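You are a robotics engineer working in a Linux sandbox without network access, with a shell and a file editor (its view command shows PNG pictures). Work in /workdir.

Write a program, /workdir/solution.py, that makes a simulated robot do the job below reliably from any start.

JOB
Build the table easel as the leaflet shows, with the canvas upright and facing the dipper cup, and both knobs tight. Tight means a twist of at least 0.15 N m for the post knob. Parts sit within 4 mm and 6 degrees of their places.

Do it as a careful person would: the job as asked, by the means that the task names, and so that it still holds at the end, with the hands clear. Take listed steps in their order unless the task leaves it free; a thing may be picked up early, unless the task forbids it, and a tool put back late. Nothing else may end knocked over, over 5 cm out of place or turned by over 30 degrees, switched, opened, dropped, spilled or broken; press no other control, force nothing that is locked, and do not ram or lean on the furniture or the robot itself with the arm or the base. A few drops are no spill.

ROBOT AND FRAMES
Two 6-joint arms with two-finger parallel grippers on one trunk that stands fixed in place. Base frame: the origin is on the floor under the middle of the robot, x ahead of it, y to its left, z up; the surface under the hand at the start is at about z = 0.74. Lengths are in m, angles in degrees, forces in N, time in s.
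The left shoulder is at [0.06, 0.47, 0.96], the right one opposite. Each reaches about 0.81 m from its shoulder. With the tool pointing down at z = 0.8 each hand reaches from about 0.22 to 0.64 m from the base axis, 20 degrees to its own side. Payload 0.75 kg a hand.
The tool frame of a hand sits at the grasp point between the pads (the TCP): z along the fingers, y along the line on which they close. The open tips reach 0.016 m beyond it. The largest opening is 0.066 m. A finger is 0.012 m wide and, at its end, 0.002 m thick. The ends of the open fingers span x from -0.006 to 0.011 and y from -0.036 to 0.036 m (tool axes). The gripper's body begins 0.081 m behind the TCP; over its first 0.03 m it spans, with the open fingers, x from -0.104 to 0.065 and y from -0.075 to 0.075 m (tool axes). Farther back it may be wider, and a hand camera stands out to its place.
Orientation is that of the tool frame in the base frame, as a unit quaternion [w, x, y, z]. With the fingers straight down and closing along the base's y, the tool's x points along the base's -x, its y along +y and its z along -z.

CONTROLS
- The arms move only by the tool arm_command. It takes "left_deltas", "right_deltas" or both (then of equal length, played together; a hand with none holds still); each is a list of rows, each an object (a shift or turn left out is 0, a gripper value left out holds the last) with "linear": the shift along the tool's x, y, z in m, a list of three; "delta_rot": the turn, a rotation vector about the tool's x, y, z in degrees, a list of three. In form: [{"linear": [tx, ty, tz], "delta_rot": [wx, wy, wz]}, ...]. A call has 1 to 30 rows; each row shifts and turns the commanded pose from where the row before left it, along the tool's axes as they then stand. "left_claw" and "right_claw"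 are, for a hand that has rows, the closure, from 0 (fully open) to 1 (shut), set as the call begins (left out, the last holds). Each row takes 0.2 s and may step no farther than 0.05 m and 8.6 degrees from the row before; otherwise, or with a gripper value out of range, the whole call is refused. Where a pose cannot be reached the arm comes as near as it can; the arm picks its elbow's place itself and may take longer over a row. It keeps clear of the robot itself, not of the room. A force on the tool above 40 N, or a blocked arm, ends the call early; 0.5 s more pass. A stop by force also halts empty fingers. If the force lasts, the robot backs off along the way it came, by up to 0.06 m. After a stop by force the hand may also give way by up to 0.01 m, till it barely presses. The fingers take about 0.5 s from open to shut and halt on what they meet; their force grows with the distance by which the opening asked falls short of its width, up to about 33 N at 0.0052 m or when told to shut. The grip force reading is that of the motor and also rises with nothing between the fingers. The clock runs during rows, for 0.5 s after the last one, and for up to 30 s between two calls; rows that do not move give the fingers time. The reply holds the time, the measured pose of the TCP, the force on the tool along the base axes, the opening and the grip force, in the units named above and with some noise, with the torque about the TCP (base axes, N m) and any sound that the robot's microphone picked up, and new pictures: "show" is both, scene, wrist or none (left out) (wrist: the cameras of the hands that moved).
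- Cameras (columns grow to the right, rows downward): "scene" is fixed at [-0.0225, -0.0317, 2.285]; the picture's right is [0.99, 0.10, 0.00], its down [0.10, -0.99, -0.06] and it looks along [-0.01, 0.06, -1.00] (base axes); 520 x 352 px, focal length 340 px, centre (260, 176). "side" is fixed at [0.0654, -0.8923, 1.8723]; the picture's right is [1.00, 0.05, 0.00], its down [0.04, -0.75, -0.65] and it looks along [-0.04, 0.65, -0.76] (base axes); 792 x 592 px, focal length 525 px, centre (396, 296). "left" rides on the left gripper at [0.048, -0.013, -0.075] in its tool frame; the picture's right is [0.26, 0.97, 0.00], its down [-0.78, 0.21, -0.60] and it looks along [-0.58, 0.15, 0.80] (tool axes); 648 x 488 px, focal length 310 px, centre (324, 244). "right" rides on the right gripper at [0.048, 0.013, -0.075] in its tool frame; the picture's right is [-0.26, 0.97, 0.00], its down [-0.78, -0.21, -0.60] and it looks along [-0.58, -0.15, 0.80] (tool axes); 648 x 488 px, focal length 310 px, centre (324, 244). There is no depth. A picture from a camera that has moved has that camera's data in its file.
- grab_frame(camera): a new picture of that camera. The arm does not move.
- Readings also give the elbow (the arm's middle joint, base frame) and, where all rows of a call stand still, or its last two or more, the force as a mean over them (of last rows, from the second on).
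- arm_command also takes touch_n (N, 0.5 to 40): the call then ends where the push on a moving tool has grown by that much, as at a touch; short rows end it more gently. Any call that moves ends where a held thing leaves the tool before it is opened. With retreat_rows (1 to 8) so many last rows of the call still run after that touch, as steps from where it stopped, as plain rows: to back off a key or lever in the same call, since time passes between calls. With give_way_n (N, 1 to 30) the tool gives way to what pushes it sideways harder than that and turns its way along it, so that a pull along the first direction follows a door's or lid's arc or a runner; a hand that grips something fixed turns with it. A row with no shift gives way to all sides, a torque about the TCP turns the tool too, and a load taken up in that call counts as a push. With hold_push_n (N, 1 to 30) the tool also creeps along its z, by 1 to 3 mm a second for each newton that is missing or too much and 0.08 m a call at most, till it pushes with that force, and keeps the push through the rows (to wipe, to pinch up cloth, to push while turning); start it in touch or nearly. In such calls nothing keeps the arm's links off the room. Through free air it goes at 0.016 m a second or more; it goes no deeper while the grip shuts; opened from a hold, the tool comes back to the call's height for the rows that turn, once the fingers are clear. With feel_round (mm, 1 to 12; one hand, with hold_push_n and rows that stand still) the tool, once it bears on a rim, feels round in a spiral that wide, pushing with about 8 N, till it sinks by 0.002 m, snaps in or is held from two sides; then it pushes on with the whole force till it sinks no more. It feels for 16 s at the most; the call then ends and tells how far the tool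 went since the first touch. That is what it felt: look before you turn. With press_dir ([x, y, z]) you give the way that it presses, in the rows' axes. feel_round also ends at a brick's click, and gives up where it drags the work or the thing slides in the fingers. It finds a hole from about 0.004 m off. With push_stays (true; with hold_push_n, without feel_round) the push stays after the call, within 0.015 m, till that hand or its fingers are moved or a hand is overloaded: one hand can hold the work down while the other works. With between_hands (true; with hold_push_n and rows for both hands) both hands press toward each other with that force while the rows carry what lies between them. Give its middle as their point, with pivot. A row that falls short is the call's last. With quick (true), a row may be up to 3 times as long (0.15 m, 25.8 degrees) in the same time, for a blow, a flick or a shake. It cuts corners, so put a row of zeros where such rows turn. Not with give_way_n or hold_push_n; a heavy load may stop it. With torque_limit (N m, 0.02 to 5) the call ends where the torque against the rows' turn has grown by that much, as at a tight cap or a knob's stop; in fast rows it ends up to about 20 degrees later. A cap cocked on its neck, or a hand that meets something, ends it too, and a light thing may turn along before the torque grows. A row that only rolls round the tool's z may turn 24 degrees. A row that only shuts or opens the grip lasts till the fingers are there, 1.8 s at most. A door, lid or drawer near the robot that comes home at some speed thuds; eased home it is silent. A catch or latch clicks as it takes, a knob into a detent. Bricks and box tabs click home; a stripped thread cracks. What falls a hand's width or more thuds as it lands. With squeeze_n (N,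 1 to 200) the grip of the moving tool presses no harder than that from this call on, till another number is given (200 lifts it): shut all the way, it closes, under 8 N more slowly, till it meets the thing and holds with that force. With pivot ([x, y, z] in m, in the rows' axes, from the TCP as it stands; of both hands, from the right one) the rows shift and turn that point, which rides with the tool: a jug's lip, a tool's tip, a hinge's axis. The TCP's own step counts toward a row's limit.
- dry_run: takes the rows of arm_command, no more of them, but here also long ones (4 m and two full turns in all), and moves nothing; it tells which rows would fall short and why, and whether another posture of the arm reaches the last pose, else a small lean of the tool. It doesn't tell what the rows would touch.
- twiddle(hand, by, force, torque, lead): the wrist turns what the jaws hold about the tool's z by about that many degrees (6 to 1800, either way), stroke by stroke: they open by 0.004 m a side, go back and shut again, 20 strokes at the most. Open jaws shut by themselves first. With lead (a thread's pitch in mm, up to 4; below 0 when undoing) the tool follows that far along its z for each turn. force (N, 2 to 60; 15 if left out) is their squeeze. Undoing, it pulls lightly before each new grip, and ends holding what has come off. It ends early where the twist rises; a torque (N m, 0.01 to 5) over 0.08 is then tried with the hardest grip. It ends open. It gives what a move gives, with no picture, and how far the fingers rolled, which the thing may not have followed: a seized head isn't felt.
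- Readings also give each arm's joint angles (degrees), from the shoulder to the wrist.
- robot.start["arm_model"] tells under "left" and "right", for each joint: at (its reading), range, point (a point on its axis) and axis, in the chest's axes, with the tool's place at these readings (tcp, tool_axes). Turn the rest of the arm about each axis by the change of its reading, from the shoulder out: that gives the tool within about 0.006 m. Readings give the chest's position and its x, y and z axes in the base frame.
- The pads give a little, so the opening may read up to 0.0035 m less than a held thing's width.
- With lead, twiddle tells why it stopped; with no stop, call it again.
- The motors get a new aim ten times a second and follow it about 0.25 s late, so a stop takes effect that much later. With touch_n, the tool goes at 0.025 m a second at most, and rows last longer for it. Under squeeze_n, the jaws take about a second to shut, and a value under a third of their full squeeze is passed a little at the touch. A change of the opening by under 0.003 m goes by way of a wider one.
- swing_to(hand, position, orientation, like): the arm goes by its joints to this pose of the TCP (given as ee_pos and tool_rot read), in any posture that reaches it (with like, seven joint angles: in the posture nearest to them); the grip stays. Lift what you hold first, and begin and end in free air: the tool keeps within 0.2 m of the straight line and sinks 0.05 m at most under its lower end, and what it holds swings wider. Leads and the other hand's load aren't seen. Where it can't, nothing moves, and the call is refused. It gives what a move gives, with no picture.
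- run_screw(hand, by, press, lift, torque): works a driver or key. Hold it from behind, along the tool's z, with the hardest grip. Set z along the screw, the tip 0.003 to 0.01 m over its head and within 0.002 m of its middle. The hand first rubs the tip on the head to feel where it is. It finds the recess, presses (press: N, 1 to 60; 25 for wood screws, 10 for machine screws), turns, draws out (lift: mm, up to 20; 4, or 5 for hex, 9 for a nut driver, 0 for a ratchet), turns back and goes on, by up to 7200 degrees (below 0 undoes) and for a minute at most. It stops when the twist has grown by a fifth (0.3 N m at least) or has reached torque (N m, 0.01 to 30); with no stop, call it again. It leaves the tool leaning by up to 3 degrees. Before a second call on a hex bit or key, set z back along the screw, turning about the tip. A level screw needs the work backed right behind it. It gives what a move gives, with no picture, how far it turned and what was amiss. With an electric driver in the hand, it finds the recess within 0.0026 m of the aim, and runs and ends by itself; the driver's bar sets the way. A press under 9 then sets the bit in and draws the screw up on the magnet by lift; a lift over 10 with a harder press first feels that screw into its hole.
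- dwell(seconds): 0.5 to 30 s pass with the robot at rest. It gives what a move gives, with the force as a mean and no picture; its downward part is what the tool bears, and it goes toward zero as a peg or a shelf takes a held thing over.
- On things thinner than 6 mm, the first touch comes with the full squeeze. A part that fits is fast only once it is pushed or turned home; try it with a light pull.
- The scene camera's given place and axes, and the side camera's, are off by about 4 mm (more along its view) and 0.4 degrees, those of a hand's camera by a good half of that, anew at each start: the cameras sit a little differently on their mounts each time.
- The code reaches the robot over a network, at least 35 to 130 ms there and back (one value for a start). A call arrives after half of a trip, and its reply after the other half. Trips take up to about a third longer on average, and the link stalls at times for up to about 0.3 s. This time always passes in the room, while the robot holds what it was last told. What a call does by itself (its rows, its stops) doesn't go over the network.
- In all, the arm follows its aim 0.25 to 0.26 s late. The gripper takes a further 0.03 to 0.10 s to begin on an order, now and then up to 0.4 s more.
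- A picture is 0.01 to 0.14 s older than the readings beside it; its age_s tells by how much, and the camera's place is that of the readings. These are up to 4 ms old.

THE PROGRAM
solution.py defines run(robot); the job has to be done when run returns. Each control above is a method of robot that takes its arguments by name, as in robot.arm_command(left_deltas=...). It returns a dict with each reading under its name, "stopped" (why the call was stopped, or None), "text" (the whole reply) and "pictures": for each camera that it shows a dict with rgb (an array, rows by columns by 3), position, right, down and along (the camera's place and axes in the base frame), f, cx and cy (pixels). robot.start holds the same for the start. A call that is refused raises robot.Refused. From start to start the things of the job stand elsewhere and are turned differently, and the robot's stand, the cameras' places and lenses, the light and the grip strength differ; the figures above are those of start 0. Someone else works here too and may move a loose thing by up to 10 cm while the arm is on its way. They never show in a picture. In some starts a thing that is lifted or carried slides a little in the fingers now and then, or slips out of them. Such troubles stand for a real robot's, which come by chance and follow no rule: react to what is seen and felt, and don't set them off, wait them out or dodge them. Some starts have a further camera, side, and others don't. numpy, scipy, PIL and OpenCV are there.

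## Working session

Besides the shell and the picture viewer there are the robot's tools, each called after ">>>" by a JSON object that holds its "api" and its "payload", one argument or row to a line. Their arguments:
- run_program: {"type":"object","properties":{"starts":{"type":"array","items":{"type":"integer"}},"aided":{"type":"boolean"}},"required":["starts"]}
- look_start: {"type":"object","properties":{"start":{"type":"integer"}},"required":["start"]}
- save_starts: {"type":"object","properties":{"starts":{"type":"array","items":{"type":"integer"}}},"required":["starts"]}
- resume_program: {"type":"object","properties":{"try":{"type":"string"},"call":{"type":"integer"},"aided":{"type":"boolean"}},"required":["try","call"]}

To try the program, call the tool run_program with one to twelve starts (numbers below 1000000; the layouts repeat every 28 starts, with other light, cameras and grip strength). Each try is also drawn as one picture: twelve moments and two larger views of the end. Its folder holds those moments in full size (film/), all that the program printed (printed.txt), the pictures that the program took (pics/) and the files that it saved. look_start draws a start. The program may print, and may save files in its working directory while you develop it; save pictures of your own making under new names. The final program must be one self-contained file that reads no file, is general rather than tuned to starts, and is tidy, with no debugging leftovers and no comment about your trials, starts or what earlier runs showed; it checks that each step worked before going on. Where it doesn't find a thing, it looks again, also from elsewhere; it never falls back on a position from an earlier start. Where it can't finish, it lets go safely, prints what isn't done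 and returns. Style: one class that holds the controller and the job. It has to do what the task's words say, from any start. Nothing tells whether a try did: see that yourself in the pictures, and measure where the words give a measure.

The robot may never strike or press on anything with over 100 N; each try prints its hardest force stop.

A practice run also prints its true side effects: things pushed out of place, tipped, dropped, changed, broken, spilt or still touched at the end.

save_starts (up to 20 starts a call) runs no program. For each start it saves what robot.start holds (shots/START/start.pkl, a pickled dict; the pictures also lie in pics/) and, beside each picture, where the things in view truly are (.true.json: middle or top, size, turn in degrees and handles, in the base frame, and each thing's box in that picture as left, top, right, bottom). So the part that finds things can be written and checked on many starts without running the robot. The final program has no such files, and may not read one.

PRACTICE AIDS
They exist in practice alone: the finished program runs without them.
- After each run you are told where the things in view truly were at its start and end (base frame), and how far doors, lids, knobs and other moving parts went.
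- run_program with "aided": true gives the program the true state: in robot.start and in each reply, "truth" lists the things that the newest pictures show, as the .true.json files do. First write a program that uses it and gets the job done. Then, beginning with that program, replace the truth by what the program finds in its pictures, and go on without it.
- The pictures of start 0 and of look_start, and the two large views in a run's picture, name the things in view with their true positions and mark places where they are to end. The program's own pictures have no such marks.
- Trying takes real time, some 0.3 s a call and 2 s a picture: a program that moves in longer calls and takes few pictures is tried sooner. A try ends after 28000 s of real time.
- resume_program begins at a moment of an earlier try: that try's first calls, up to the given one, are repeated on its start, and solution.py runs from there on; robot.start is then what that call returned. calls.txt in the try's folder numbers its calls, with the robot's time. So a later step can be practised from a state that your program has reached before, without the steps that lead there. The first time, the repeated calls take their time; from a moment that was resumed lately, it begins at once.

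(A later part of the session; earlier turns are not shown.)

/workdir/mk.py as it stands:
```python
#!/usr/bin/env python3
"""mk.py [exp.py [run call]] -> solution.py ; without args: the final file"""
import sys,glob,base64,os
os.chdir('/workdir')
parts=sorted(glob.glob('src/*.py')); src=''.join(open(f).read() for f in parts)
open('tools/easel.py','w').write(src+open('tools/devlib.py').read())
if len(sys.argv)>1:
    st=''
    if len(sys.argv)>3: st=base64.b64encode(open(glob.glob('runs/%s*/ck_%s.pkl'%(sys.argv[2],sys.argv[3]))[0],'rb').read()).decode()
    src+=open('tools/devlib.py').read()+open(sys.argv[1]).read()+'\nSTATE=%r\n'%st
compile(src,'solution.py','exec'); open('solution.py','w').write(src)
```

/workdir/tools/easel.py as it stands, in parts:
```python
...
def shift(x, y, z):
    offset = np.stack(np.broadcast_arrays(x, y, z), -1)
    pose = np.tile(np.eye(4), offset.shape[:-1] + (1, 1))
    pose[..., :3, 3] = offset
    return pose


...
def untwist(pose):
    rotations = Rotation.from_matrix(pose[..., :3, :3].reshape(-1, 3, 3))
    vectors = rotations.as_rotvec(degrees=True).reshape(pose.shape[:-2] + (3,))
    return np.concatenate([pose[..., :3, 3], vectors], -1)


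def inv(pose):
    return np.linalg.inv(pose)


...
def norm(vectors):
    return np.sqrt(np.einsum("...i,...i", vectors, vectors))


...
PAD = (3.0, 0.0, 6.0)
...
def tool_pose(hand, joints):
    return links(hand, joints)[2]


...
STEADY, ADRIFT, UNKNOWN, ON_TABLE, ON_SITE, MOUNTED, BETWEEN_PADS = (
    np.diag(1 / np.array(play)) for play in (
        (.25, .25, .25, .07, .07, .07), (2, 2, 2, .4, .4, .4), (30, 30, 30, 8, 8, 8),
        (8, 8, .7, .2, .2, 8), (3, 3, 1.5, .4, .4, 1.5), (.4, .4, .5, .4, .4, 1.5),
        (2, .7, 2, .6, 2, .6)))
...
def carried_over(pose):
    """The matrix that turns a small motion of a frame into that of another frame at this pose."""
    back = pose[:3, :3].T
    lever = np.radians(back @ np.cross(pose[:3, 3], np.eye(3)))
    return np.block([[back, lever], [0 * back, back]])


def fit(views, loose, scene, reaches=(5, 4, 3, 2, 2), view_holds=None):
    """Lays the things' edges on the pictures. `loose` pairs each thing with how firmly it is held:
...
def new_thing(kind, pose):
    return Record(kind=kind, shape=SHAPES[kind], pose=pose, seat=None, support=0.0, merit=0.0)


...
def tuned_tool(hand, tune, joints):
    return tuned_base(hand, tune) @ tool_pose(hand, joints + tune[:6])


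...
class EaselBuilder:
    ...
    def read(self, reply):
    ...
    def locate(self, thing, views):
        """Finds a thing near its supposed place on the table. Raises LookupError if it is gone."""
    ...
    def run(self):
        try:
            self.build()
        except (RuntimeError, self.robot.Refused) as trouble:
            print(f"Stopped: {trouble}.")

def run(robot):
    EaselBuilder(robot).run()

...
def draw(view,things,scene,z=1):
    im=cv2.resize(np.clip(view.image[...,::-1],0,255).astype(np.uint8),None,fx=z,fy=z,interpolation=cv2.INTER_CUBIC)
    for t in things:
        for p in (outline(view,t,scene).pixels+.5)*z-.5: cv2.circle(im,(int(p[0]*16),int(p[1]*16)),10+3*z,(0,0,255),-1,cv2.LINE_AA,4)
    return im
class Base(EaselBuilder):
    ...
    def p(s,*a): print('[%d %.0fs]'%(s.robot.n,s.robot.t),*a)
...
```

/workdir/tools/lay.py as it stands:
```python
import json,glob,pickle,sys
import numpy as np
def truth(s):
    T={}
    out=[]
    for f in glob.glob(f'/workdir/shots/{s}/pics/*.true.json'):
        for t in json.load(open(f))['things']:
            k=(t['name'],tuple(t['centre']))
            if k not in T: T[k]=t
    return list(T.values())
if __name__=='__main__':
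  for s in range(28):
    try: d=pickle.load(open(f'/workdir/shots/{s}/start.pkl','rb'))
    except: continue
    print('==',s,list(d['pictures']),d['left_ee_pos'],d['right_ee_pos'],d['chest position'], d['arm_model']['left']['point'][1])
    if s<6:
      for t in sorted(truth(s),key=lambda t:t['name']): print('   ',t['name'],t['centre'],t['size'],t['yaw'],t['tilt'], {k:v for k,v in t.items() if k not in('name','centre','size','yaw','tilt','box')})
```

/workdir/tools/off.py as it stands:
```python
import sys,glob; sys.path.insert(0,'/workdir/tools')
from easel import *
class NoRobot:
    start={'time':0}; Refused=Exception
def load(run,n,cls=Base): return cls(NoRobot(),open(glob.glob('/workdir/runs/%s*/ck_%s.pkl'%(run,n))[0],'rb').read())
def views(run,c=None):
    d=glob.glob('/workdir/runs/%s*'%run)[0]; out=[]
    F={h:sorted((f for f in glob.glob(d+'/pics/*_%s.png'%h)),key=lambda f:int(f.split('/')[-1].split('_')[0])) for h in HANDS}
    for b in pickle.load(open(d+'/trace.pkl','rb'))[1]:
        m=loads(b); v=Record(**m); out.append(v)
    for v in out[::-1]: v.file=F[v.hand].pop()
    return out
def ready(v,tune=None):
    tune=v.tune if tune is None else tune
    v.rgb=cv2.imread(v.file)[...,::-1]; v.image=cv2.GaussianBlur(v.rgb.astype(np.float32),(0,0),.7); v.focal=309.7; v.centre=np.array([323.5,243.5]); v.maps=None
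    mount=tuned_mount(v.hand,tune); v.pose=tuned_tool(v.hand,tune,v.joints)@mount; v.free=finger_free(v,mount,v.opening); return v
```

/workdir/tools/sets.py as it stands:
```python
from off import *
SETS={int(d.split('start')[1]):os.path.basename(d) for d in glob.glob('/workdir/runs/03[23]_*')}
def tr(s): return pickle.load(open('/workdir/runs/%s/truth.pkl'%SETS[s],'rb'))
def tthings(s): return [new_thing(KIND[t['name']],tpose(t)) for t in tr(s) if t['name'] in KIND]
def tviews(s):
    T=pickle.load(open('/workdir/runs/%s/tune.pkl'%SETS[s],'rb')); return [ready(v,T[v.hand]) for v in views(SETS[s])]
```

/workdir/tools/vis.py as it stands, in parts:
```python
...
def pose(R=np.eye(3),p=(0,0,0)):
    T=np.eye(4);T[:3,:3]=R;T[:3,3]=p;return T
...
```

```bash
cd /workdir; cat tools/virt.py; for s in 0 1 2 3 4 5 7 8 9 10 14; do echo "== $s"; wc -l runs/034_start$s/printed.txt; tail -3 runs/034_start$s/printed.txt | cut -c1-200; ls runs/034_start$s/pics | wc -l; done; cat /tmp/t.py; df -h /workdir /tmp
```

```text
from sets import *
from lay import truth
class V(Base):
    def __init__(s,k):
        s.arms={h:Record(hand=h,tune=np.zeros(18),load=None,joints=PARKED,opening=66,bias=0) for h in HANDS}; s.steps=leaflet_steps(); s.random=np.random.default_rng(0)
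        T=tthings(k) if k in SETS else [new_thing(KIND[t['name']],tpose(t)) for t in truth(k) if t['name'] in KIND]
        s.things=T; g=s.get
        if not g('holder'): a,b=g('post'); P=a.pose.copy(); P[:3,3]=(a.pose[:3,3]+b.pose[:3,3])/2-(0,0,6); T.append(new_thing('holder',P))
        if not g('rest'): T.append(new_thing('rest',g('canvas')[0].pose@shift(0,0,-6)))
        s.foot=g('foot')[0]
        ys=np.hstack([apply(t.pose,t.shape.points)[:,1] for t in T if t.kind!='leaflet'])
        T.append(obstacle((170,1000,max(450,ys.max()+50),900,0,830),(170,1000,-900,min(-450,ys.min()-50),0,830)))
def d(m):
    x=''
    if m.thing.kind in AWKWARD_GRIPS:
        g=AWKWARD_GRIPS[m.thing.kind]; i=np.where(abs(g.tool-m.grip).max((1,2))<1e-9)[0]
        if len(i) and not m.final:
            p=(m.grip@shift(*PAD))[:3,3]; r=untwist(g.pulled[i[0]]); x='*(x%.0f z%.0f t%.0f l%.0f s%.0f)'%(p[0],p[2],np.degrees(np.arcsin(-m.grip[2,0])),r[3],r[5])
    return '%s%s%.0f%s'%(m.thing.kind[:4],m.arm.hand[0].upper(),m.cost,x)
def sim(k):
    c=V(k); o=[]; t0=time.time()
    try:
        c.choose_site(); o.append('site %.0f %.0f %.0f'%(*c.site[:2,3],heading(c.site)))
        for rnd in range(4):
            path,_=c.foot_path(c.site)
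            if rnd and not c.swept(path,c.loose_parts()): break
            for st in c.steps:
                if st.kind in LOOSE and c.candidates(st):
                    m=c.plan_clearing(st,path)
                    if m: o.append('clr:'+d(m)); m.thing.pose=m.goal
        else: o.append('FAIL clear')
        for _ in range(5):
            path,_=c.foot_path(c.site); m=c.plan_drag(path); o.append('drag%s%d/%.0f'%(m.arm.hand[0].upper(),len(m.path),m.cost+5*len(m.path)+30*(len(m.path)==25))); c.foot.pose=m.path[-1]
            if len(m.path)==len(path): break
        for st in c.steps:
            if not [t for t in c.get(st.kind) if t.seat is None]: o.append('(none)'); continue
            for _ in range(4):
                m=c.plan(st)
                if not m: o.append('FAIL '+st.kind); return
                o.append(('' if m.final else 'rel:')+d(m)); m.thing.pose=m.goal
                if m.final: st.part=m.thing; m.thing.seat=inv(c.site)@m.goal; break
            else: o.append('FAIL loop'); return
    except Exception as e: o.append('FAIL %r'%e); traceback.print_exc()
    finally: print(k,' '.join(o),'%.0fs'%(time.time()-t0),flush=True)
    return c
if __name__=='__main__':
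    for k in map(int,sys.argv[1:]): sim(k)
== 0
1 runs/034_start0/printed.txt
[28 50s] calib 2 med 0.5 max 0.7 [0.3 0.7]
34
== 1
1 runs/034_start1/printed.txt
[15 25s] calib 2 med 0.2 max 0.4 [0.  0.4]
52
== 2
1 runs/034_start2/printed.txt
[16 22s] calib 2 med 0.2 max 0.2 [0.2 0.2]
48
== 3
1 runs/034_start3/printed.txt
[14 23s] calib 2 med 0.3 max 0.3 [0.3 0.3]
50
== 4
1 runs/034_start4/printed.txt
[17 25s] calib 2 med 0.2 max 0.2 [0.2 0.2]
52
== 5
1 runs/034_start5/printed.txt
[16 23s] calib 2 med 0.2 max 0.2 [0.2 0.2]
46
== 7
1 runs/034_start7/printed.txt
[16 24s] calib 2 med 0.5 max 0.5 [0.5 0.5]
36
== 8
2 runs/034_start8/printed.txt
[16 24s] calib 2 med 0.2 max 0.2 [0.2 0.2]
[32 48s] REFUSED [  46.55   30.7    59.59 -109.02  -39.29  -18.61] [ 52.32  18.86  83.36  -5.01  37.57 161.5 ] it found no way there; nothing moved
46
== 9
1 runs/034_start9/printed.txt
[14 25s] calib 2 med 1.1 max 1.2 [1.2 1. ]
48
== 10
1 runs/034_start10/printed.txt
[14 22s] calib 2 med 0.4 max 0.6 [0.2 0.6]
38
== 14
1 runs/034_start14/printed.txt
[14 23s] calib 2 med 0.5 max 0.6 [0.6 0.5]
38
from sets import *
exec(open('/workdir/exp/common.py').read())
for k in map(int,sys.argv[1:]):
    c=Com.__new__(Com); c.robot=Record(n=0,t=0,seen={i:t for i,t in enumerate(tr(k))}); V=tviews(k); t0=time.time()
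    c.foot=[t for t in tthings(k) if t.kind=='foot'][0]; c.things=[c.foot]; M=mosaics(V)
    for kind in KIT: c.add(c.find(kind,V,M),V)
    print([round(heading(t.pose)) for t in c.get('canvas')],time.time()-t0)
Filesystem      Size  Used Avail Use% Mounted on
/dev/vda        252G  2.4G   79G   3% /
/dev/vda        252G  2.4G   79G   3% /
```

```bash
cd /workdir; cp -r src /tmp/src_034; ./mk.py; cat > /tmp/prof.py <<'E'
import cProfile,pstats,resource,sys
sys.argv=['x','13']
cProfile.run(open('/tmp/t.py').read(),'/tmp/prof.out')
pstats.Stats('/tmp/prof.out').sort_stats('tottime').print_stats(14)
print(resource.getrusage(0).ru_maxrss/1024)
E
OMP_NUM_THREADS=1 OPENBLAS_NUM_THREADS=1 ./py /tmp/prof.py 2>&1 | cut -c1-170; python3 -c "
import resource,cv2,numpy,scipy.linalg,scipy.optimize,scipy.spatial.distance,scipy.spatial.transform; print(resource.getrusage(0).ru_maxrss/1024, cv2.__version__, cv2.getNumThreads())"; cat runs/034_start13/calls.txt | awk '{print $0}' | sed -n '1,12p;735,760p' | cut -c1-200
```

```text
[0 0s] find holder [544. 230. 739.] 119 m 0.28 s 0.70 err 4/0
[0 0s] find canvas [ 460. -259.  746.] -72 m 0.61 s 0.87 err 5/0
[0 0s] find ledge [264. 269. 740.] -53 m 0.64 s 0.91 err 2/0
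[0 0s] find rail [222.  12. 740.] 86 m 0.72 s 0.98 err 3/0
[0 0s] find clamp [ 314. -227.  741.] 74 m 0.68 s 0.93 err 4/0
[0 0s] find collar [377. 240. 739.] 64 m 0.71 s 0.93 err 2/0
[0 0s] find collar [330. 409. 740.] 1 m 0.62 s 0.97 err 3/1
[0 0s] find cup [323.  25. 741.] 10 m 0.45 s 0.73 err 4/1
[0 0s] find leaflet [ 687. -151.  740.] -87 m 0.33 s 0.72 err 7/1
[0 0s] find knob [318.  99. 741.] -4 m 0.61 s 0.94 err 4/0
[0 0s] find knob [ 196. -258.  740.] 4 m 0.30 s 0.76 err 3/2
[-72] 44.49836874008179
Tue Dec 22 01:07:32 2026    /tmp/prof.out

         5826493 function calls (5803961 primitive calls) in 46.640 seconds

   Ordered by: internal time
   List reduced from 2633 to 14 due to restriction <14>

   ncalls  tottime  percall  cumtime  percall filename:lineno(function)
   163770    7.597    0.000    7.597    0.000 {method 'reduce' of 'numpy.ufunc' objects}
       11    6.406    0.582   17.642    1.604 /workdir/tools/easel.py:631(likely_poses)
     4392    5.405    0.001   14.018    0.003 /workdir/tools/easel.py:431(blocked)
      220    2.327    0.011    5.062    0.023 /workdir/tools/easel.py:486(edge_maps)
   104355    2.120    0.000    2.499    0.000 /workdir/tools/easel.py:62(apply)
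    14426    1.812    0.000    1.812    0.000 /workdir/tools/easel.py:417(project)
        9    1.618    0.180   10.624    1.180 /workdir/tools/easel.py:589(edge_mosaic)
     1712    1.140    0.001    1.840    0.001 /workdir/tools/easel.py:469(seek_edges)
       90    1.086    0.012   16.727    0.186 /workdir/tools/easel.py:531(fit)
     2662    1.053    0.000    1.053    0.000 {GaussianBlur}
     4304    1.030    0.000   17.031    0.004 /workdir/tools/easel.py:449(outline)
     5532    0.858    0.000    0.858    0.000 {remap}
    41409    0.814    0.000    0.814    0.000 {built-in method numpy._core._multiarray_umath.c_einsum}


676.11328125
89.08984375 4.12.0 2
1 1.3 s swing_to
2 2.5 s swing_to
3 3.8 s swing_to
4 5.0 s swing_to
5 6.2 s swing_to
6 7.4 s swing_to
7 8.2 s arm_command
8 11.3 s swing_to
9 12.4 s swing_to
10 14.0 s swing_to
11 15.5 s swing_to
12 16.3 s arm_command
735 1857.9 s arm_command
736 1859.6 s arm_command
737 1861.3 s arm_command
738 1863.1 s arm_command
739 1864.8 s arm_command
740 1866.6 s arm_command
741 1868.3 s arm_command
742 1870.1 s arm_command
743 1871.9 s arm_command
744 1873.7 s arm_command
745 1875.4 s arm_command
746 1877.2 s arm_command
747 1879.0 s arm_command
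748 1880.7 s arm_command
749 1882.5 s arm_command
750 1884.2 s arm_command
751 1885.9 s arm_command
752 1888.5 s arm_command
753 1890.5 s arm_command
754 1894.8 s arm_command
755 1896.9 s arm_command
756 1899.1 s arm_command
757 1901.7 s arm_command
758 1903.5 s arm_command
759 1905.2 s arm_command
760 1907.1 s arm_command
```

```bash
cd /workdir; cat > /tmp/a1.py <<'E'
from off import *
M,meta,log=pickle.load(open('runs/034_start13/trace.pkl','rb'))
for n,kind,hand,q0,a0,aims,q1,ld in M:
    if (258<=n<=284 or 316<=n<=372 or 418<=n<=462) and ld:
        T=tool_pose(hand,q1); A=tool_pose(hand,aims[-1]); T0=tool_pose(hand,q0)
        print(n,kind,len(aims),'q-aim',(q1-aims[-1]).round(2),'dq',(q1-q0).round(2),'tcp',T[:3,3].round(1),'off',(T-A)[:3,3].round(1))
E
./py /tmp/a1.py
```

```text
261 steer 1 q-aim [ 0.18  2.27 -0.04 -0.73 -0.29  0.46] dq [ 0.02 -0.51  1.08  0.9   0.45 -0.53] tcp [346.3 -81.5 857.8] off [ -2.9   2.6 -25.4]
262 steer 4 q-aim [ 0.2   0.4   0.08 -0.94  0.01  0.97] dq [ 0.01  2.14  0.22  2.95 -0.67 -3.36] tcp [345.7 -81.1 838. ] off [-3.   1.1 -6.3]
264 steer 4 q-aim [ 0.06  0.27  0.46 -0.05  0.13 -0.39] dq [-0.04  0.28  0.24  0.86 -0.26 -1.27] tcp [346.  -80.4 834.4] off [-2.8  2.1 -5.8]
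265 steer 4 q-aim [ 0.    0.43  0.04 -0.04  0.01 -0.1 ] dq [ 0.03  0.27 -0.96 -0.49 -0.18  0.86] tcp [348.9 -83.4 836.7] off [-0.8  0.9 -5. ]
266 steer 4 q-aim [ 0.12  0.53 -0.24 -0.61  0.23  0.28] dq [ 0.15 -0.01  0.01 -0.59  0.29  0.18] tcp [346.3 -83.4 836. ] off [-2.   0.1 -5.1]
267 steer 4 q-aim [ 0.12  0.35  0.25 -0.35  0.24 -0.2 ] dq [-0.05 -0.28  0.73  0.6  -0.1  -0.77] tcp [345.3 -81.4 835.3] off [-3.3  1.4 -5.7]
268 steer 4 q-aim [ 0.13  0.22  0.44  0.09  0.31 -0.45] dq [-0.02 -0.06  0.03  0.43  0.04 -0.1 ] tcp [345.4 -81.8 836.4] off [-4.   1.4 -4.9]
269 steer 4 q-aim [ 0.14  0.47  0.04 -0.21  0.16  0.06] dq [-0.    0.34 -0.58 -0.53 -0.21  0.72] tcp [347.4 -82.9 835.4] off [-2.7  0.5 -5.6]
270 steer 4 q-aim [ 0.16  0.6  -0.21 -0.41  0.21  0.26] dq [ 0.    0.04 -0.14 -0.17  0.1   0.05] tcp [347.4 -83.2 835.6] off [-2.5 -0.1 -5.6]
271 steer 5 q-aim [ 0.04 -0.14  0.36 -0.47  0.3   1.  ] dq [-0.14  0.46  0.16  1.83 -0.13 -1.59] tcp [348.5 -83.3 832.5] off [-2.5  1.6 -1.3]
273 steer 3 q-aim [ 0.16  2.25  0.31  0.02 -0.37 -0.22] dq [ 0.06 -1.16  1.16  0.36 -0.   -0.64] tcp [345.9 -81.4 838.1] off [ -3.8   3.8 -26.2]
275 steer 4 q-aim [ 0.13  0.24  1.11 -0.18  0.16 -0.18] dq [-0.18  0.07  0.36  0.72  0.25 -1.66] tcp [345.8 -79.8 836.9] off [-5.6  4.4 -9.8]
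276 steer 4 q-aim [ 0.05  0.31  0.77 -0.59  0.32  0.39] dq [-0.06  0.32 -0.53 -0.51  0.18  0.83] tcp [346.9 -80.5 836.1] off [-4.6  4.  -8.9]
277 steer 4 q-aim [ 0.18  0.5   0.61 -0.75  0.19  0.68] dq [ 0.19  0.15  0.08  0.12 -0.23 -0.11] tcp [345.5 -81.  834.1] off [ -5.2   3.3 -10.3]
278 steer 4 q-aim [ 0.2   0.54  0.37 -1.11  0.39  1.08] dq [-0.05 -0.09 -0.08 -0.19  0.24  0.11] tcp [345.5 -81.  835.4] off [-5.4  2.7 -9.7]
279 steer 4 q-aim [ 0.14  0.39  0.88 -0.5   0.27  0.17] dq [-0.08 -0.22  0.68  0.85 -0.2  -1.19] tcp [345.4 -79.2 834.7] off [ -5.7   4.1 -10.3]
280 steer 4 q-aim [ 0.15  0.37  0.84 -0.58  0.35  0.41] dq [ 0.02  0.02 -0.21 -0.26  0.1   0.55] tcp [345.4 -79.8 835.4] off [-5.9  3.9 -9.9]
281 steer 5 q-aim [ 0.1   0.18  0.56 -0.88  0.47  1.  ] dq [-0.05  1.12 -0.36  1.46 -0.04 -1.56] tcp [346.1 -80.8 827.9] off [-5.   3.1 -6.4]
283 steer 5 q-aim [ 0.25  0.07  0.91 -0.41 -0.09  0.51] dq [ 0.13  2.46 -0.09  3.4  -0.67 -4.01] tcp [345.1 -81.  806.6] off [-5.4  3.3 -7. ]
316 steer 1 q-aim [ 0.12  0.34  0.19 -0.07 -0.34 -0.08] dq [-0.61  0.05  0.38  0.14  0.63 -0.86] tcp [355.8  80.1 858.5] off [-1.2  0.7 -4.3]
317 steer 4 q-aim [ 0.11  0.14  0.28 -0.12  0.03  0.07] dq [-0.01  2.57  0.44  2.92 -0.31 -3.92] tcp [354.3  80.8 839.6] off [-2.6  0.7 -2.6]
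319 steer 4 q-aim [ 0.18  0.11  0.7  -0.93  0.04  0.69] dq [ 0.06  0.52 -0.65 -0.92  0.03  0.18] tcp [355.   80.  836.3] off [-6.2  3.  -5.6]
320 steer 4 q-aim [ 0.18  0.15  0.92  0.07 -0.15 -0.28] dq [-0.03  0.2   0.24  1.38 -0.33 -1.47] tcp [356.5  79.7 835.1] off [-5.6  2.6 -5.8]
321 steer 4 q-aim [ 0.04  0.41  0.54 -0.58  0.33  0.01] dq [-0.15  0.23 -0.54 -1.35  0.62  0.96] tcp [356.2  80.1 834.7] off [-5.4  2.8 -6.2]
322 steer 5 q-aim [ 0.08 -0.3   0.3   0.05  0.65  1.37] dq [ 0.04  0.93 -0.3   2.21  0.27 -0.87] tcp [358.   76.7 832.4] off [-3.3 -0.4  2.3]
324 steer 3 q-aim [ 0.22  1.79 -0.15 -0.68 -0.47  0.38] dq [-0.17 -1.08  1.21  1.01  0.44 -2.51] tcp [355.   78.6 837.7] off [ -3.3   1.7 -15.9]
326 steer 4 q-aim [ 0.1   0.26  0.73 -0.19 -0.15 -0.08] dq [-0.96  1.3   0.43  2.63  2.59 -3.28] tcp [354.   80.9 834.6] off [-4.6  2.7 -6. ]
327 steer 4 q-aim [ 0.25  0.24  0.66 -0.76 -0.48  0.53] dq [ 0.23 -0.14  0.04 -0.6  -0.79  0.69] tcp [353.6  81.2 833. ] off [-5.3  2.7 -7.1]
328 steer 4 q-aim [ 0.16  0.15  0.95 -0.24 -0.45 -0.08] dq [-0.2  -0.07  0.34  0.91  0.25 -1.03] tcp [354.2  81.9 834. ] off [-5.2  3.4 -6.8]
329 steer 4 q-aim [ 0.06  0.11  0.99 -0.4  -0.2  -0.07] dq [-0.07  0.01 -0.13 -0.36  0.3   0.26] tcp [353.9  82.  834.5] off [-5.6  4.  -6.4]
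330 steer 4 q-aim [ 0.17  0.1   0.96 -0.14 -0.44 -0.17] dq [ 0.17  0.03 -0.1   0.27 -0.35 -0.01] tcp [354.6  80.8 834.4] off [-5.1  3.2 -6.3]
331 steer 4 q-aim [ 0.24  0.14  0.78 -0.49 -0.41  0.35] dq [ 0.05  0.06 -0.19 -0.48  0.09  0.6 ] tcp [354.1  80.5 834.2] off [-5.4  2.7 -6.3]
332 steer 4 q-aim [ 0.02  0.04  0.91  0.01 -0.24 -0.29] dq [-0.27 -0.1   0.2   0.62  0.2  -0.85] tcp [355.6  81.5 835.5] off [-4.1  3.3 -4.9]
333 steer 5 q-aim [-0.11 -0.57  0.21 -0.61  0.37  1.35] dq [-0.05  1.13 -0.87  0.57  0.64 -0.22] tcp [357.5  78.8 832.4] off [-1.2  1.   3.5]
335 steer 3 q-aim [ 0.06  1.67  0.13 -0.3  -0.28 -0.17] dq [-0.09 -0.9   1.02  0.31  0.62 -0.14] tcp [353.9  80.3 837. ] off [ -3.6   2.7 -15.2]
337 steer 4 q-aim [-0.    0.34  0.55 -0.64  0.08  0.45] dq [-0.03  0.82 -0.56 -0.16  0.48 -0.21] tcp [353.7  79.5 833.8] off [-4.6  3.  -6.1]
338 steer 5 q-aim [-0.16 -0.54  0.6  -0.68  0.45  1.92] dq [-0.17  0.83 -0.14  1.25  0.53 -0.53] tcp [354.9  78.9 830.8] off [-3.2  2.6  1.8]
340 steer 3 q-aim [ 0.21  1.35  0.18 -0.51 -0.59  0.22] dq [-0.21 -1.24  0.9   0.35  0.5  -1.06] tcp [353.5  80.4 838.4] off [ -4.    2.2 -13.9]
342 steer 4 q-aim [ 0.21 -0.05  0.72 -0.89 -0.65  0.98] dq [ 0.01  0.89 -0.35  0.24  0.1  -0.55] tcp [353.7  80.  833.6] off [-5.   2.9 -5.6]
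343 steer 4 q-aim [ 0.31 -0.21  0.74 -0.45 -0.78  0.58] dq [-0.   -0.01  0.16  1.16  0.17 -1.46] tcp [354.7  79.  835.2] off [-4.4  1.8 -4.1]
344 steer 4 q-aim [ 0.1   0.08  0.92 -0.46 -0.31  0.24] dq [-0.29  0.39  0.17 -0.33  0.57 -0.05] tcp [353.1  81.4 832.1] off [-5.5  3.5 -6.1]
345 steer 4 q-aim [ 0.2   0.23  0.55 -0.85 -0.31  0.61] dq [ 0.21  0.   -0.48 -0.46 -0.26  0.64] tcp [353.8  79.5 832.8] off [-5.3  2.4 -6.3]
346 steer 4 q-aim [-0.01  0.05  0.8  -0.72 -0.12  0.45] dq [-0.21 -0.3   0.39  0.31  0.1  -0.25] tcp [354.2  81.1 834.2] off [-5.1  3.7 -5.3]
347 steer 4 q-aim [ 0.02  0.12  0.65 -0.91 -0.17  0.6 ] dq [ 0.12  0.09 -0.2  -0.17 -0.19  0.19] tcp [354.3  80.3 833.6] off [-4.9  3.4 -5.7]
348 steer 5 q-aim [-0.02 -0.61  0.3  -0.57  0.36  1.62] dq [-0.05  1.02 -0.58  1.52  0.74 -0.89] tcp [356.8  77.4 832. ] off [-2.2  0.7  3.6]
350 steer 3 q-aim [ 0.18  1.48  0.13 -0.4  -0.59  0.29] dq [ 0.02 -1.33  1.14 -0.82 -0.11  0.24] tcp [352.3  80.3 836.3] off [ -3.7   2.2 -14.6]
352 steer 4 q-aim [ 0.    0.24  0.57 -0.7  -0.17  0.67] dq [-0.27  0.8  -0.27  0.73  0.32 -0.6 ] tcp [354.4  81.1 833.2] off [-4.3  3.1 -6. ]
353 steer 4 q-aim [ 0.02  0.22  0.46 -0.99 -0.26  0.42] dq [ 0.11 -0.19  0.06 -0.28 -0.19 -0.45] tcp [353.6  81.  833.6] off [-4.1  3.  -5.9]
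354 steer 5 q-aim [ 0.03 -0.69  0.42 -0.37 -0.04  1.34] dq [-0.    0.85 -0.3   1.73  0.46 -0.94] tcp [355.9  78.7 831.8] off [-1.6  0.8  3.1]
356 steer 3 q-aim [ 0.01  1.6  -0.1  -0.67 -0.33  0.36] dq [ 0.   -1.21  0.66 -1.44  0.13  1.02] tcp [351.9  80.6 836.8] off [ -2.8   2.5 -14.3]
358 steer 4 q-aim [ 0.   -0.02  0.78 -0.49 -0.43  0.14] dq [ 0.02  0.68 -0.27  1.09 -0.02 -1.11] tcp [353.8  79.4 834.2] off [-3.8  3.5 -5. ]
359 steer 4 q-aim [ 0.04  0.28  0.61 -0.58 -0.33  0.34] dq [ 0.03  0.57 -0.37 -0.3   0.36  0.74] tcp [352.9  78.7 831.6] off [-4.2  3.1 -6.6]
360 steer 4 q-aim [ 0.05  0.11  0.59 -0.75 -0.36  0.69] dq [-0.01 -0.38  0.09 -0.1  -0.1   0.2 ] tcp [353.3  78.8 833.9] off [-4.1  3.  -5.5]
361 steer 5 q-aim [-0.02 -0.58  0.29 -0.51  0.13  1.47] dq [-0.08  1.06 -0.58  1.31  0.74 -1.03] tcp [355.7  76.5 831.6] off [-1.5  0.8  3. ]
363 steer 3 q-aim [ 0.11  1.75 -0.49 -0.69 -0.35  0.55] dq [-0.1  -1.4   0.68 -1.72 -0.04  1.23] tcp [352.6  79.  837.2] off [ -1.9   0.9 -13.9]
365 steer 4 q-aim [-0.04  0.1   0.41 -0.7  -0.16  0.68] dq [-0.03  0.36  0.4   1.23  0.22 -1.11] tcp [352.   79.4 835.2] off [-3.   2.6 -4.1]
366 steer 4 q-aim [ 0.09 -0.07  0.45 -1.19 -0.54  1.34] dq [ 0.21 -0.08  0.29 -0.35 -0.58  0.26] tcp [349.9  80.1 832.7] off [-4.   2.7 -4.5]
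367 steer 4 q-aim [ 0.11  0.09  0.58 -0.72 -0.39  0.63] dq [-0.08  0.28  0.1   0.81  0.41 -1.16] tcp [350.2  79.9 832.3] off [-4.4  2.6 -5.3]
368 steer 4 q-aim [ 0.16 -0.13  0.87 -0.33 -0.58  0.42] dq [ 0.02 -0.28  0.2   0.2  -0.21  0.09] tcp [350.5  80.1 833.5] off [-4.5  2.8 -4.6]
369 steer 5 q-aim [ 0.06  0.08  0.54 -0.71 -0.54  0.62] dq [-0.11  1.98 -0.62  0.66  0.32 -1.58] tcp [351.2  80.1 822. ] off [-3.6  2.8 -5.3]
371 steer 5 q-aim [-0.04 -0.05  0.37 -0.81 -0.37  1.03] dq [-0.05  3.04 -0.79  1.62  0.62 -2.54] tcp [351.5  79.6 804.3] off [-2.6  2.6 -3.2]
418 steer 1 q-aim [-0.18  0.2   0.05  0.58 -0.34 -0.45] dq [ 0.93  0.36  0.78 -4.23  0.59  3.22] tcp [ 366.7   65.7 1006.5] off [ 0.2  0.3 -3.7]
419 steer 6 q-aim [-0.05  0.09  0.21  0.35  0.11 -0.16] dq [ 0.12  2.72  2.85 -3.51 -2.38  6.28] tcp [365.5  64.  973.6] off [-0.3  1.9 -2.7]
421 steer 4 q-aim [ 0.21  0.22 -0.16  0.77  0.23 -0.55] dq [-0.03  0.51 -0.46  0.13  0.06 -0.26] tcp [366.3  62.6 971.2] off [-2.  -0.3 -2.6]
422 steer 5 q-aim [ 0.25 -0.16 -0.17 -0.01  0.38 -0.16] dq [ 0.04  0.69  0.72 -1.95 -0.55  2.43] tcp [367.   61.5 965.3] off [-1.2 -0.8  2.8]
424 steer 3 q-aim [ 0.19  1.54  1.03 -0.17 -0.28  0.23] dq [-0.08 -1.27 -0.47  1.98  0.52 -2.52] tcp [366.3  63.9 974.6] off [ -2.6   1.4 -18.9]
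426 steer 4 q-aim [0.22 0.05 0.18 0.22 0.04 0.09] dq [ 0.06  0.14  0.69 -0.76 -0.32  1.06] tcp [365.9  64.3 971.6] off [-2.1 -0.1 -2. ]
427 steer 4 q-aim [ 0.18  0.4  -0.04  0.37  0.07 -0.11] dq [-0.12  0.56 -0.48  0.62  0.02 -0.5 ] tcp [366.7  63.5 968.2] off [-1.6 -0.6 -3.9]
428 steer 4 q-aim [ 0.15  0.42  0.08  0.46 -0.01  0.12] dq [ 0.   -0.22  0.27 -0.01 -0.11  0.37] tcp [366.2  64.3 968.4] off [-1.8 -0.1 -5.1]
429 steer 4 q-aim [ 0.14  0.16  0.31  0.19  0.19 -0.01] dq [ 0.01 -0.33  0.2  -0.35  0.24 -0.23] tcp [366.5  65.6 971.1] off [-1.5  1.3 -3.5]
430 steer 4 q-aim [ 0.18  0.4  -0.15  0.27  0.47  0.04] dq [ 0.06  0.34 -0.59  0.19  0.2   0.08] tcp [366.9  63.6 971.4] off [-1.   0.1 -2.7]
431 steer 4 q-aim [0.2  0.19 0.29 0.04 0.19 0.51] dq [ 0.01 -0.28  0.61 -0.23 -0.47  0.47] tcp [365.8  64.4 970.3] off [-1.7  0.7 -3.2]
432 steer 5 q-aim [ 0.14 -0.31 -0.07 -0.12  0.1  -0.39] dq [-0.06  0.58  0.37 -1.33 -0.78  1.14] tcp [366.7  62.3 965.6] off [-0.6 -0.8  3.4]
434 steer 3 q-aim [-0.12  1.73  1.15 -0.29 -0.21  0.68] dq [ 0.07 -0.39 -1.23  2.39  1.28 -2.2 ] tcp [366.2  63.4 971.6] off [ -0.3   3.7 -20.9]
436 steer 4 q-aim [ 0.16  0.05  0.51  0.03 -0.09  0.37] dq [ 0.02 -0.14  0.85 -0.73 -0.69  0.75] tcp [365.2  63.  970.3] off [-2.   1.  -3.5]
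437 steer 4 q-aim [0.19 0.09 0.4  0.23 0.01 0.03] dq [ 0.04  0.32 -0.6   0.46  0.47 -0.68] tcp [365.6  62.2 970.4] off [-2.2  0.9 -3.6]
438 steer 5 q-aim [ 0.2  -0.31 -0.03 -0.14  0.27 -0.32] dq [ 0.01  0.67  0.3  -1.53 -0.44  1.67] tcp [366.7  60.3 966.2] off [-1.  -0.4  3.4]
440 steer 3 q-aim [ 0.11  1.68  0.77  0.34 -0.38 -0.22] dq [-0.31 -0.88 -0.93  2.81  0.46 -2.88] tcp [367.2  62.3 972.9] off [ -2.4   0.9 -20. ]
442 steer 4 q-aim [0.27 0.16 0.43 0.3  0.09 0.21] dq [ 0.13  0.21  0.84 -0.96 -0.28  1.22] tcp [366.3  63.1 969.3] off [-2.8  0.9 -4.5]
443 steer 4 q-aim [ 0.14  0.28  0.18  0.05 -0.    0.09] dq [-0.23  0.01 -0.18 -0.52 -0.27  0.03] tcp [368.7  62.2 971.3] off [-1.3 -0.1 -3.5]
444 steer 4 q-aim [ 0.19  0.36  0.14 -0.08 -0.07  0.31] dq [ 0.13 -0.    0.14  0.04 -0.01  0.3 ] tcp [367.5  62.1 970.4] off [-1.5 -0.8 -3.7]
445 steer 4 q-aim [ 0.16  0.1   0.23  0.1  -0.11 -0.04] dq [-0.03 -0.32  0.17  0.3   0.02 -0.45] tcp [367.1  63.4 971.5] off [-1.7 -0.2 -2.5]
446 steer 4 q-aim [0.27 0.07 0.22 0.38 0.07 0.09] dq [ 0.13  0.07 -0.03  0.24  0.22  0.27] tcp [366.1  63.5 970.7] off [-2.7  0.  -2.7]
447 steer 4 q-aim [ 0.3  -0.16  0.35  0.5   0.08 -0.3 ] dq [-0.02 -0.17  0.12 -0.05 -0.06 -0.39] tcp [366.1  63.9 971.5] off [-3.3  0.6 -1.7]
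448 steer 4 q-aim [ 0.34 -0.11  0.74 -0.16 -0.05  0.42] dq [-0.01  0.21  0.32 -0.8  -0.17  0.91] tcp [366.6  63.9 969.6] off [-3.3  1.  -3. ]
449 steer 5 q-aim [ 0.13  0.15  0.1   0.54  0.11 -0.4 ] dq [-0.24  1.37 -0.14 -0.21 -0.48  0.96] tcp [368.4  62.7 958.8] off [-1.6  0.7 -3. ]
451 steer 6 q-aim [ 0.2  -0.18 -0.22  0.03  0.46 -0.45] dq [ 0.03  2.18  1.5  -3.61 -1.39  4.95] tcp [368.8  61.1 937.7] off [-0.6 -0.7  3.3]
452 steer 7 q-aim [-0.19  1.41  0.89  0.4  -0.38 -0.33] dq [ 0.02 -4.04 -2.04  5.33  2.03 -7.55] tcp [367.   64.2 973.5] off [ -0.6   3.2 -18.4]
454 steer 4 q-aim [ 0.21 -0.17  0.44  0.32 -0.12 -0.16] dq [-0.04  0.27  0.59 -1.12 -0.41  1.12] tcp [367.7  64.1 970.7] off [-2.7  0.7 -1.9]
455 steer 5 q-aim [ 0.16  0.22  0.12  0.27  0.05 -0.13] dq [-0.05  1.47  0.4  -1.24 -0.51  2.09] tcp [368.6  63.  958.3] off [-1.6  0.1 -3.1]
457 steer 6 q-aim [0.18 0.02 0.25 0.15 0.1  0.11] dq [-0.03  2.39  1.69 -2.7  -1.57  4.84] tcp [367.7  63.3 932.4] off [-1.8  0.7 -1.8]
458 steer 6 q-aim [ 0.16  0.18  0.3  -0.03  0.11  0.26] dq [-0.02  3.13  1.   -3.12 -1.17  4.95] tcp [367.6  62.5 905.4] off [-1.5  1.1 -2.9]
459 steer 6 q-aim [ 0.09  0.04  0.29 -0.07  0.23  0.29] dq [-0.05  3.08  0.55 -3.03 -0.82  4.77] tcp [367.9  61.9 881.1] off [-0.8  1.6 -1.3]
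460 steer 6 q-aim [ 0.17  0.08  0.23  0.23  0.32 -0.3 ] dq [ 0.08  3.49  0.1  -2.67 -0.63  4.04] tcp [366.9  61.  854.8] off [-1.5  1.7 -1.7]
461 steer 6 q-aim [ 0.19  0.15  0.9  -0.32  0.17  0.54] dq [ 0.03  3.7  -0.32 -3.44 -0.65  5.3 ] tcp [366.7  58.3 829.4] off [-2.7  4.  -4.6]
462 steer 6 q-aim [ 0.14  0.09  0.58  0.48  0.19 -0.31] dq [-0.04  3.74 -0.92 -1.95 -0.29  3.36] tcp [366.7  57.6 804.1] off [-2.3  4.1 -3.7]
```

```bash
cd /workdir; ./st 034_start13 420 490 520
```

```text
(no output)
```

View /workdir/view/a.png

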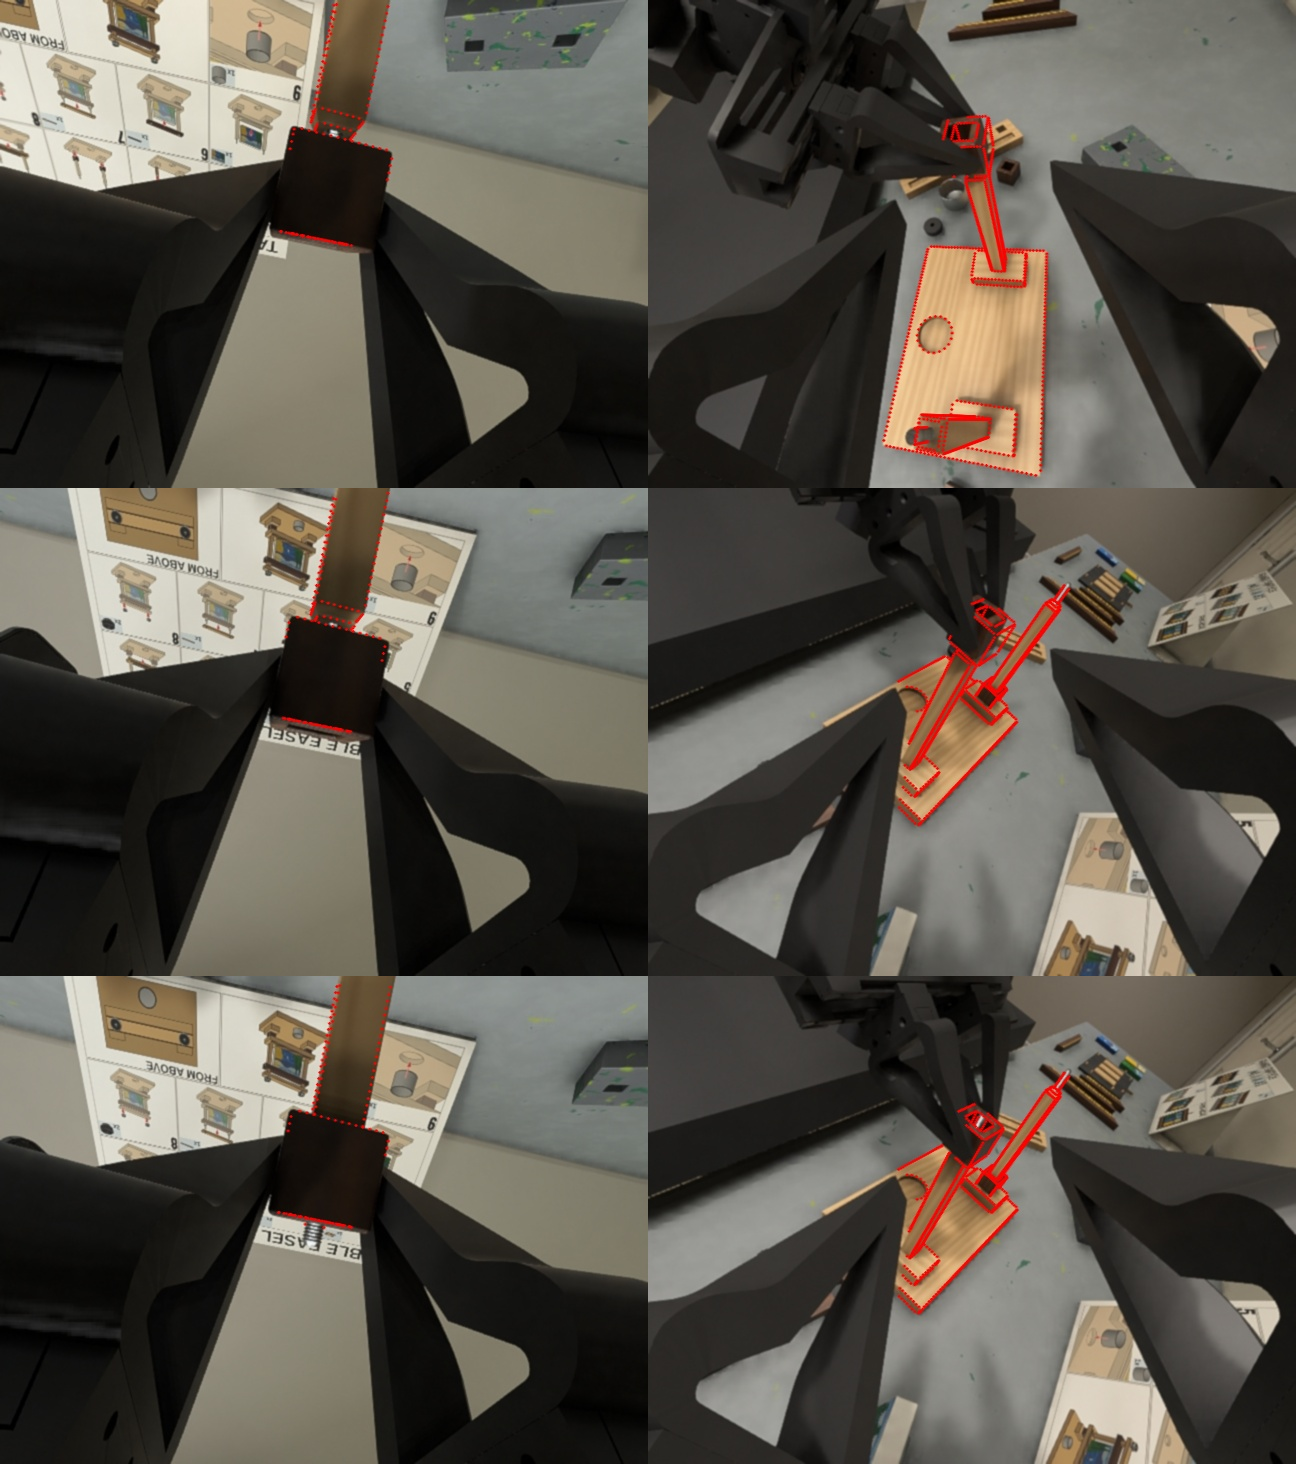

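```bash
cd /workdir; cat > /tmp/a2.py <<'E'
from off import *
V=views('034_start13'); M,meta,log=pickle.load(open('runs/034_start13/trace.pkl','rb'))
c=load('034_start13',398); out=[]
for n,g in ((417,408),(420,408),(487,478),(490,478)):
    v=[ready(v) for v in V if v.n==n][0]
    q=[m[6] for m in M if m[0]==g][0]; T=tuned_tool(v.hand,v.tune,q)
    nxt=[w for w in V if w.n>g][0]; prev=[w for w in V if w.n<g][-1]
    # located pose: refit
    ready(prev); P=min([p for k,p in prev.things if k=='collar'],key=lambda p:norm(p[:3,3]-T[:3,3])); t=new_thing('collar',P); c.things=[t]; c.locate(t,[prev])
    H=inv(T)@t.pose; print('hold',untwist(H),'table tilt',untwist(t.pose)[3:5]); H[1,3]-= (H@shift(0,0,15))[1,3]
    t.pose=tuned_tool(v.hand,v.tune,v.joints)@H
    a=draw(v,[t],[t],3)[300:850,700:1300]
    p0=t.pose; pad=tuned_tool(v.hand,v.tune,v.joints)@shift(*PAD)
    fit([v],[(t,BETWEEN_PADS@carried_over(inv(t.pose)@pad))],[t],(3,2,2)); print(n,t.support,untwist(inv(pad)@t.pose@inv(p0)@pad))
    out.append(np.hstack([a,draw(v,[t],[t],3)[300:850,700:1300]]))
cv2.imwrite('view/a.png',np.vstack(out[::2]))
E
./py /tmp/a2.py
```

```text
hold [ 14.14   2.97  16.18  96.05 -96.26 -46.58] table tilt [-0.    0.03]
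417 0.9073901265749408 [-0.27 -0.11  0.79  0.32  2.91 -0.35]
hold [ 14.14   2.97  16.18  96.05 -96.26 -46.58] table tilt [-0.    0.03]
420 0.9095156616283187 [-0.29 -0.09  0.77  0.36  2.88 -0.42]
hold [  13.4    -2.28   16.52 -163.85   -0.14   73.25] table tilt [ 0.06 -0.01]
487 0.5768477658788612 [ 0.22  0.04 -0.47  0.07  0.77 -0.08]
hold [  13.4    -2.28   16.52 -163.85   -0.14   73.25] table tilt [ 0.06 -0.01]
490 0.5371640987678319 [ 0.04  0.04 -0.23  0.05  0.92 -0.1 ]
```

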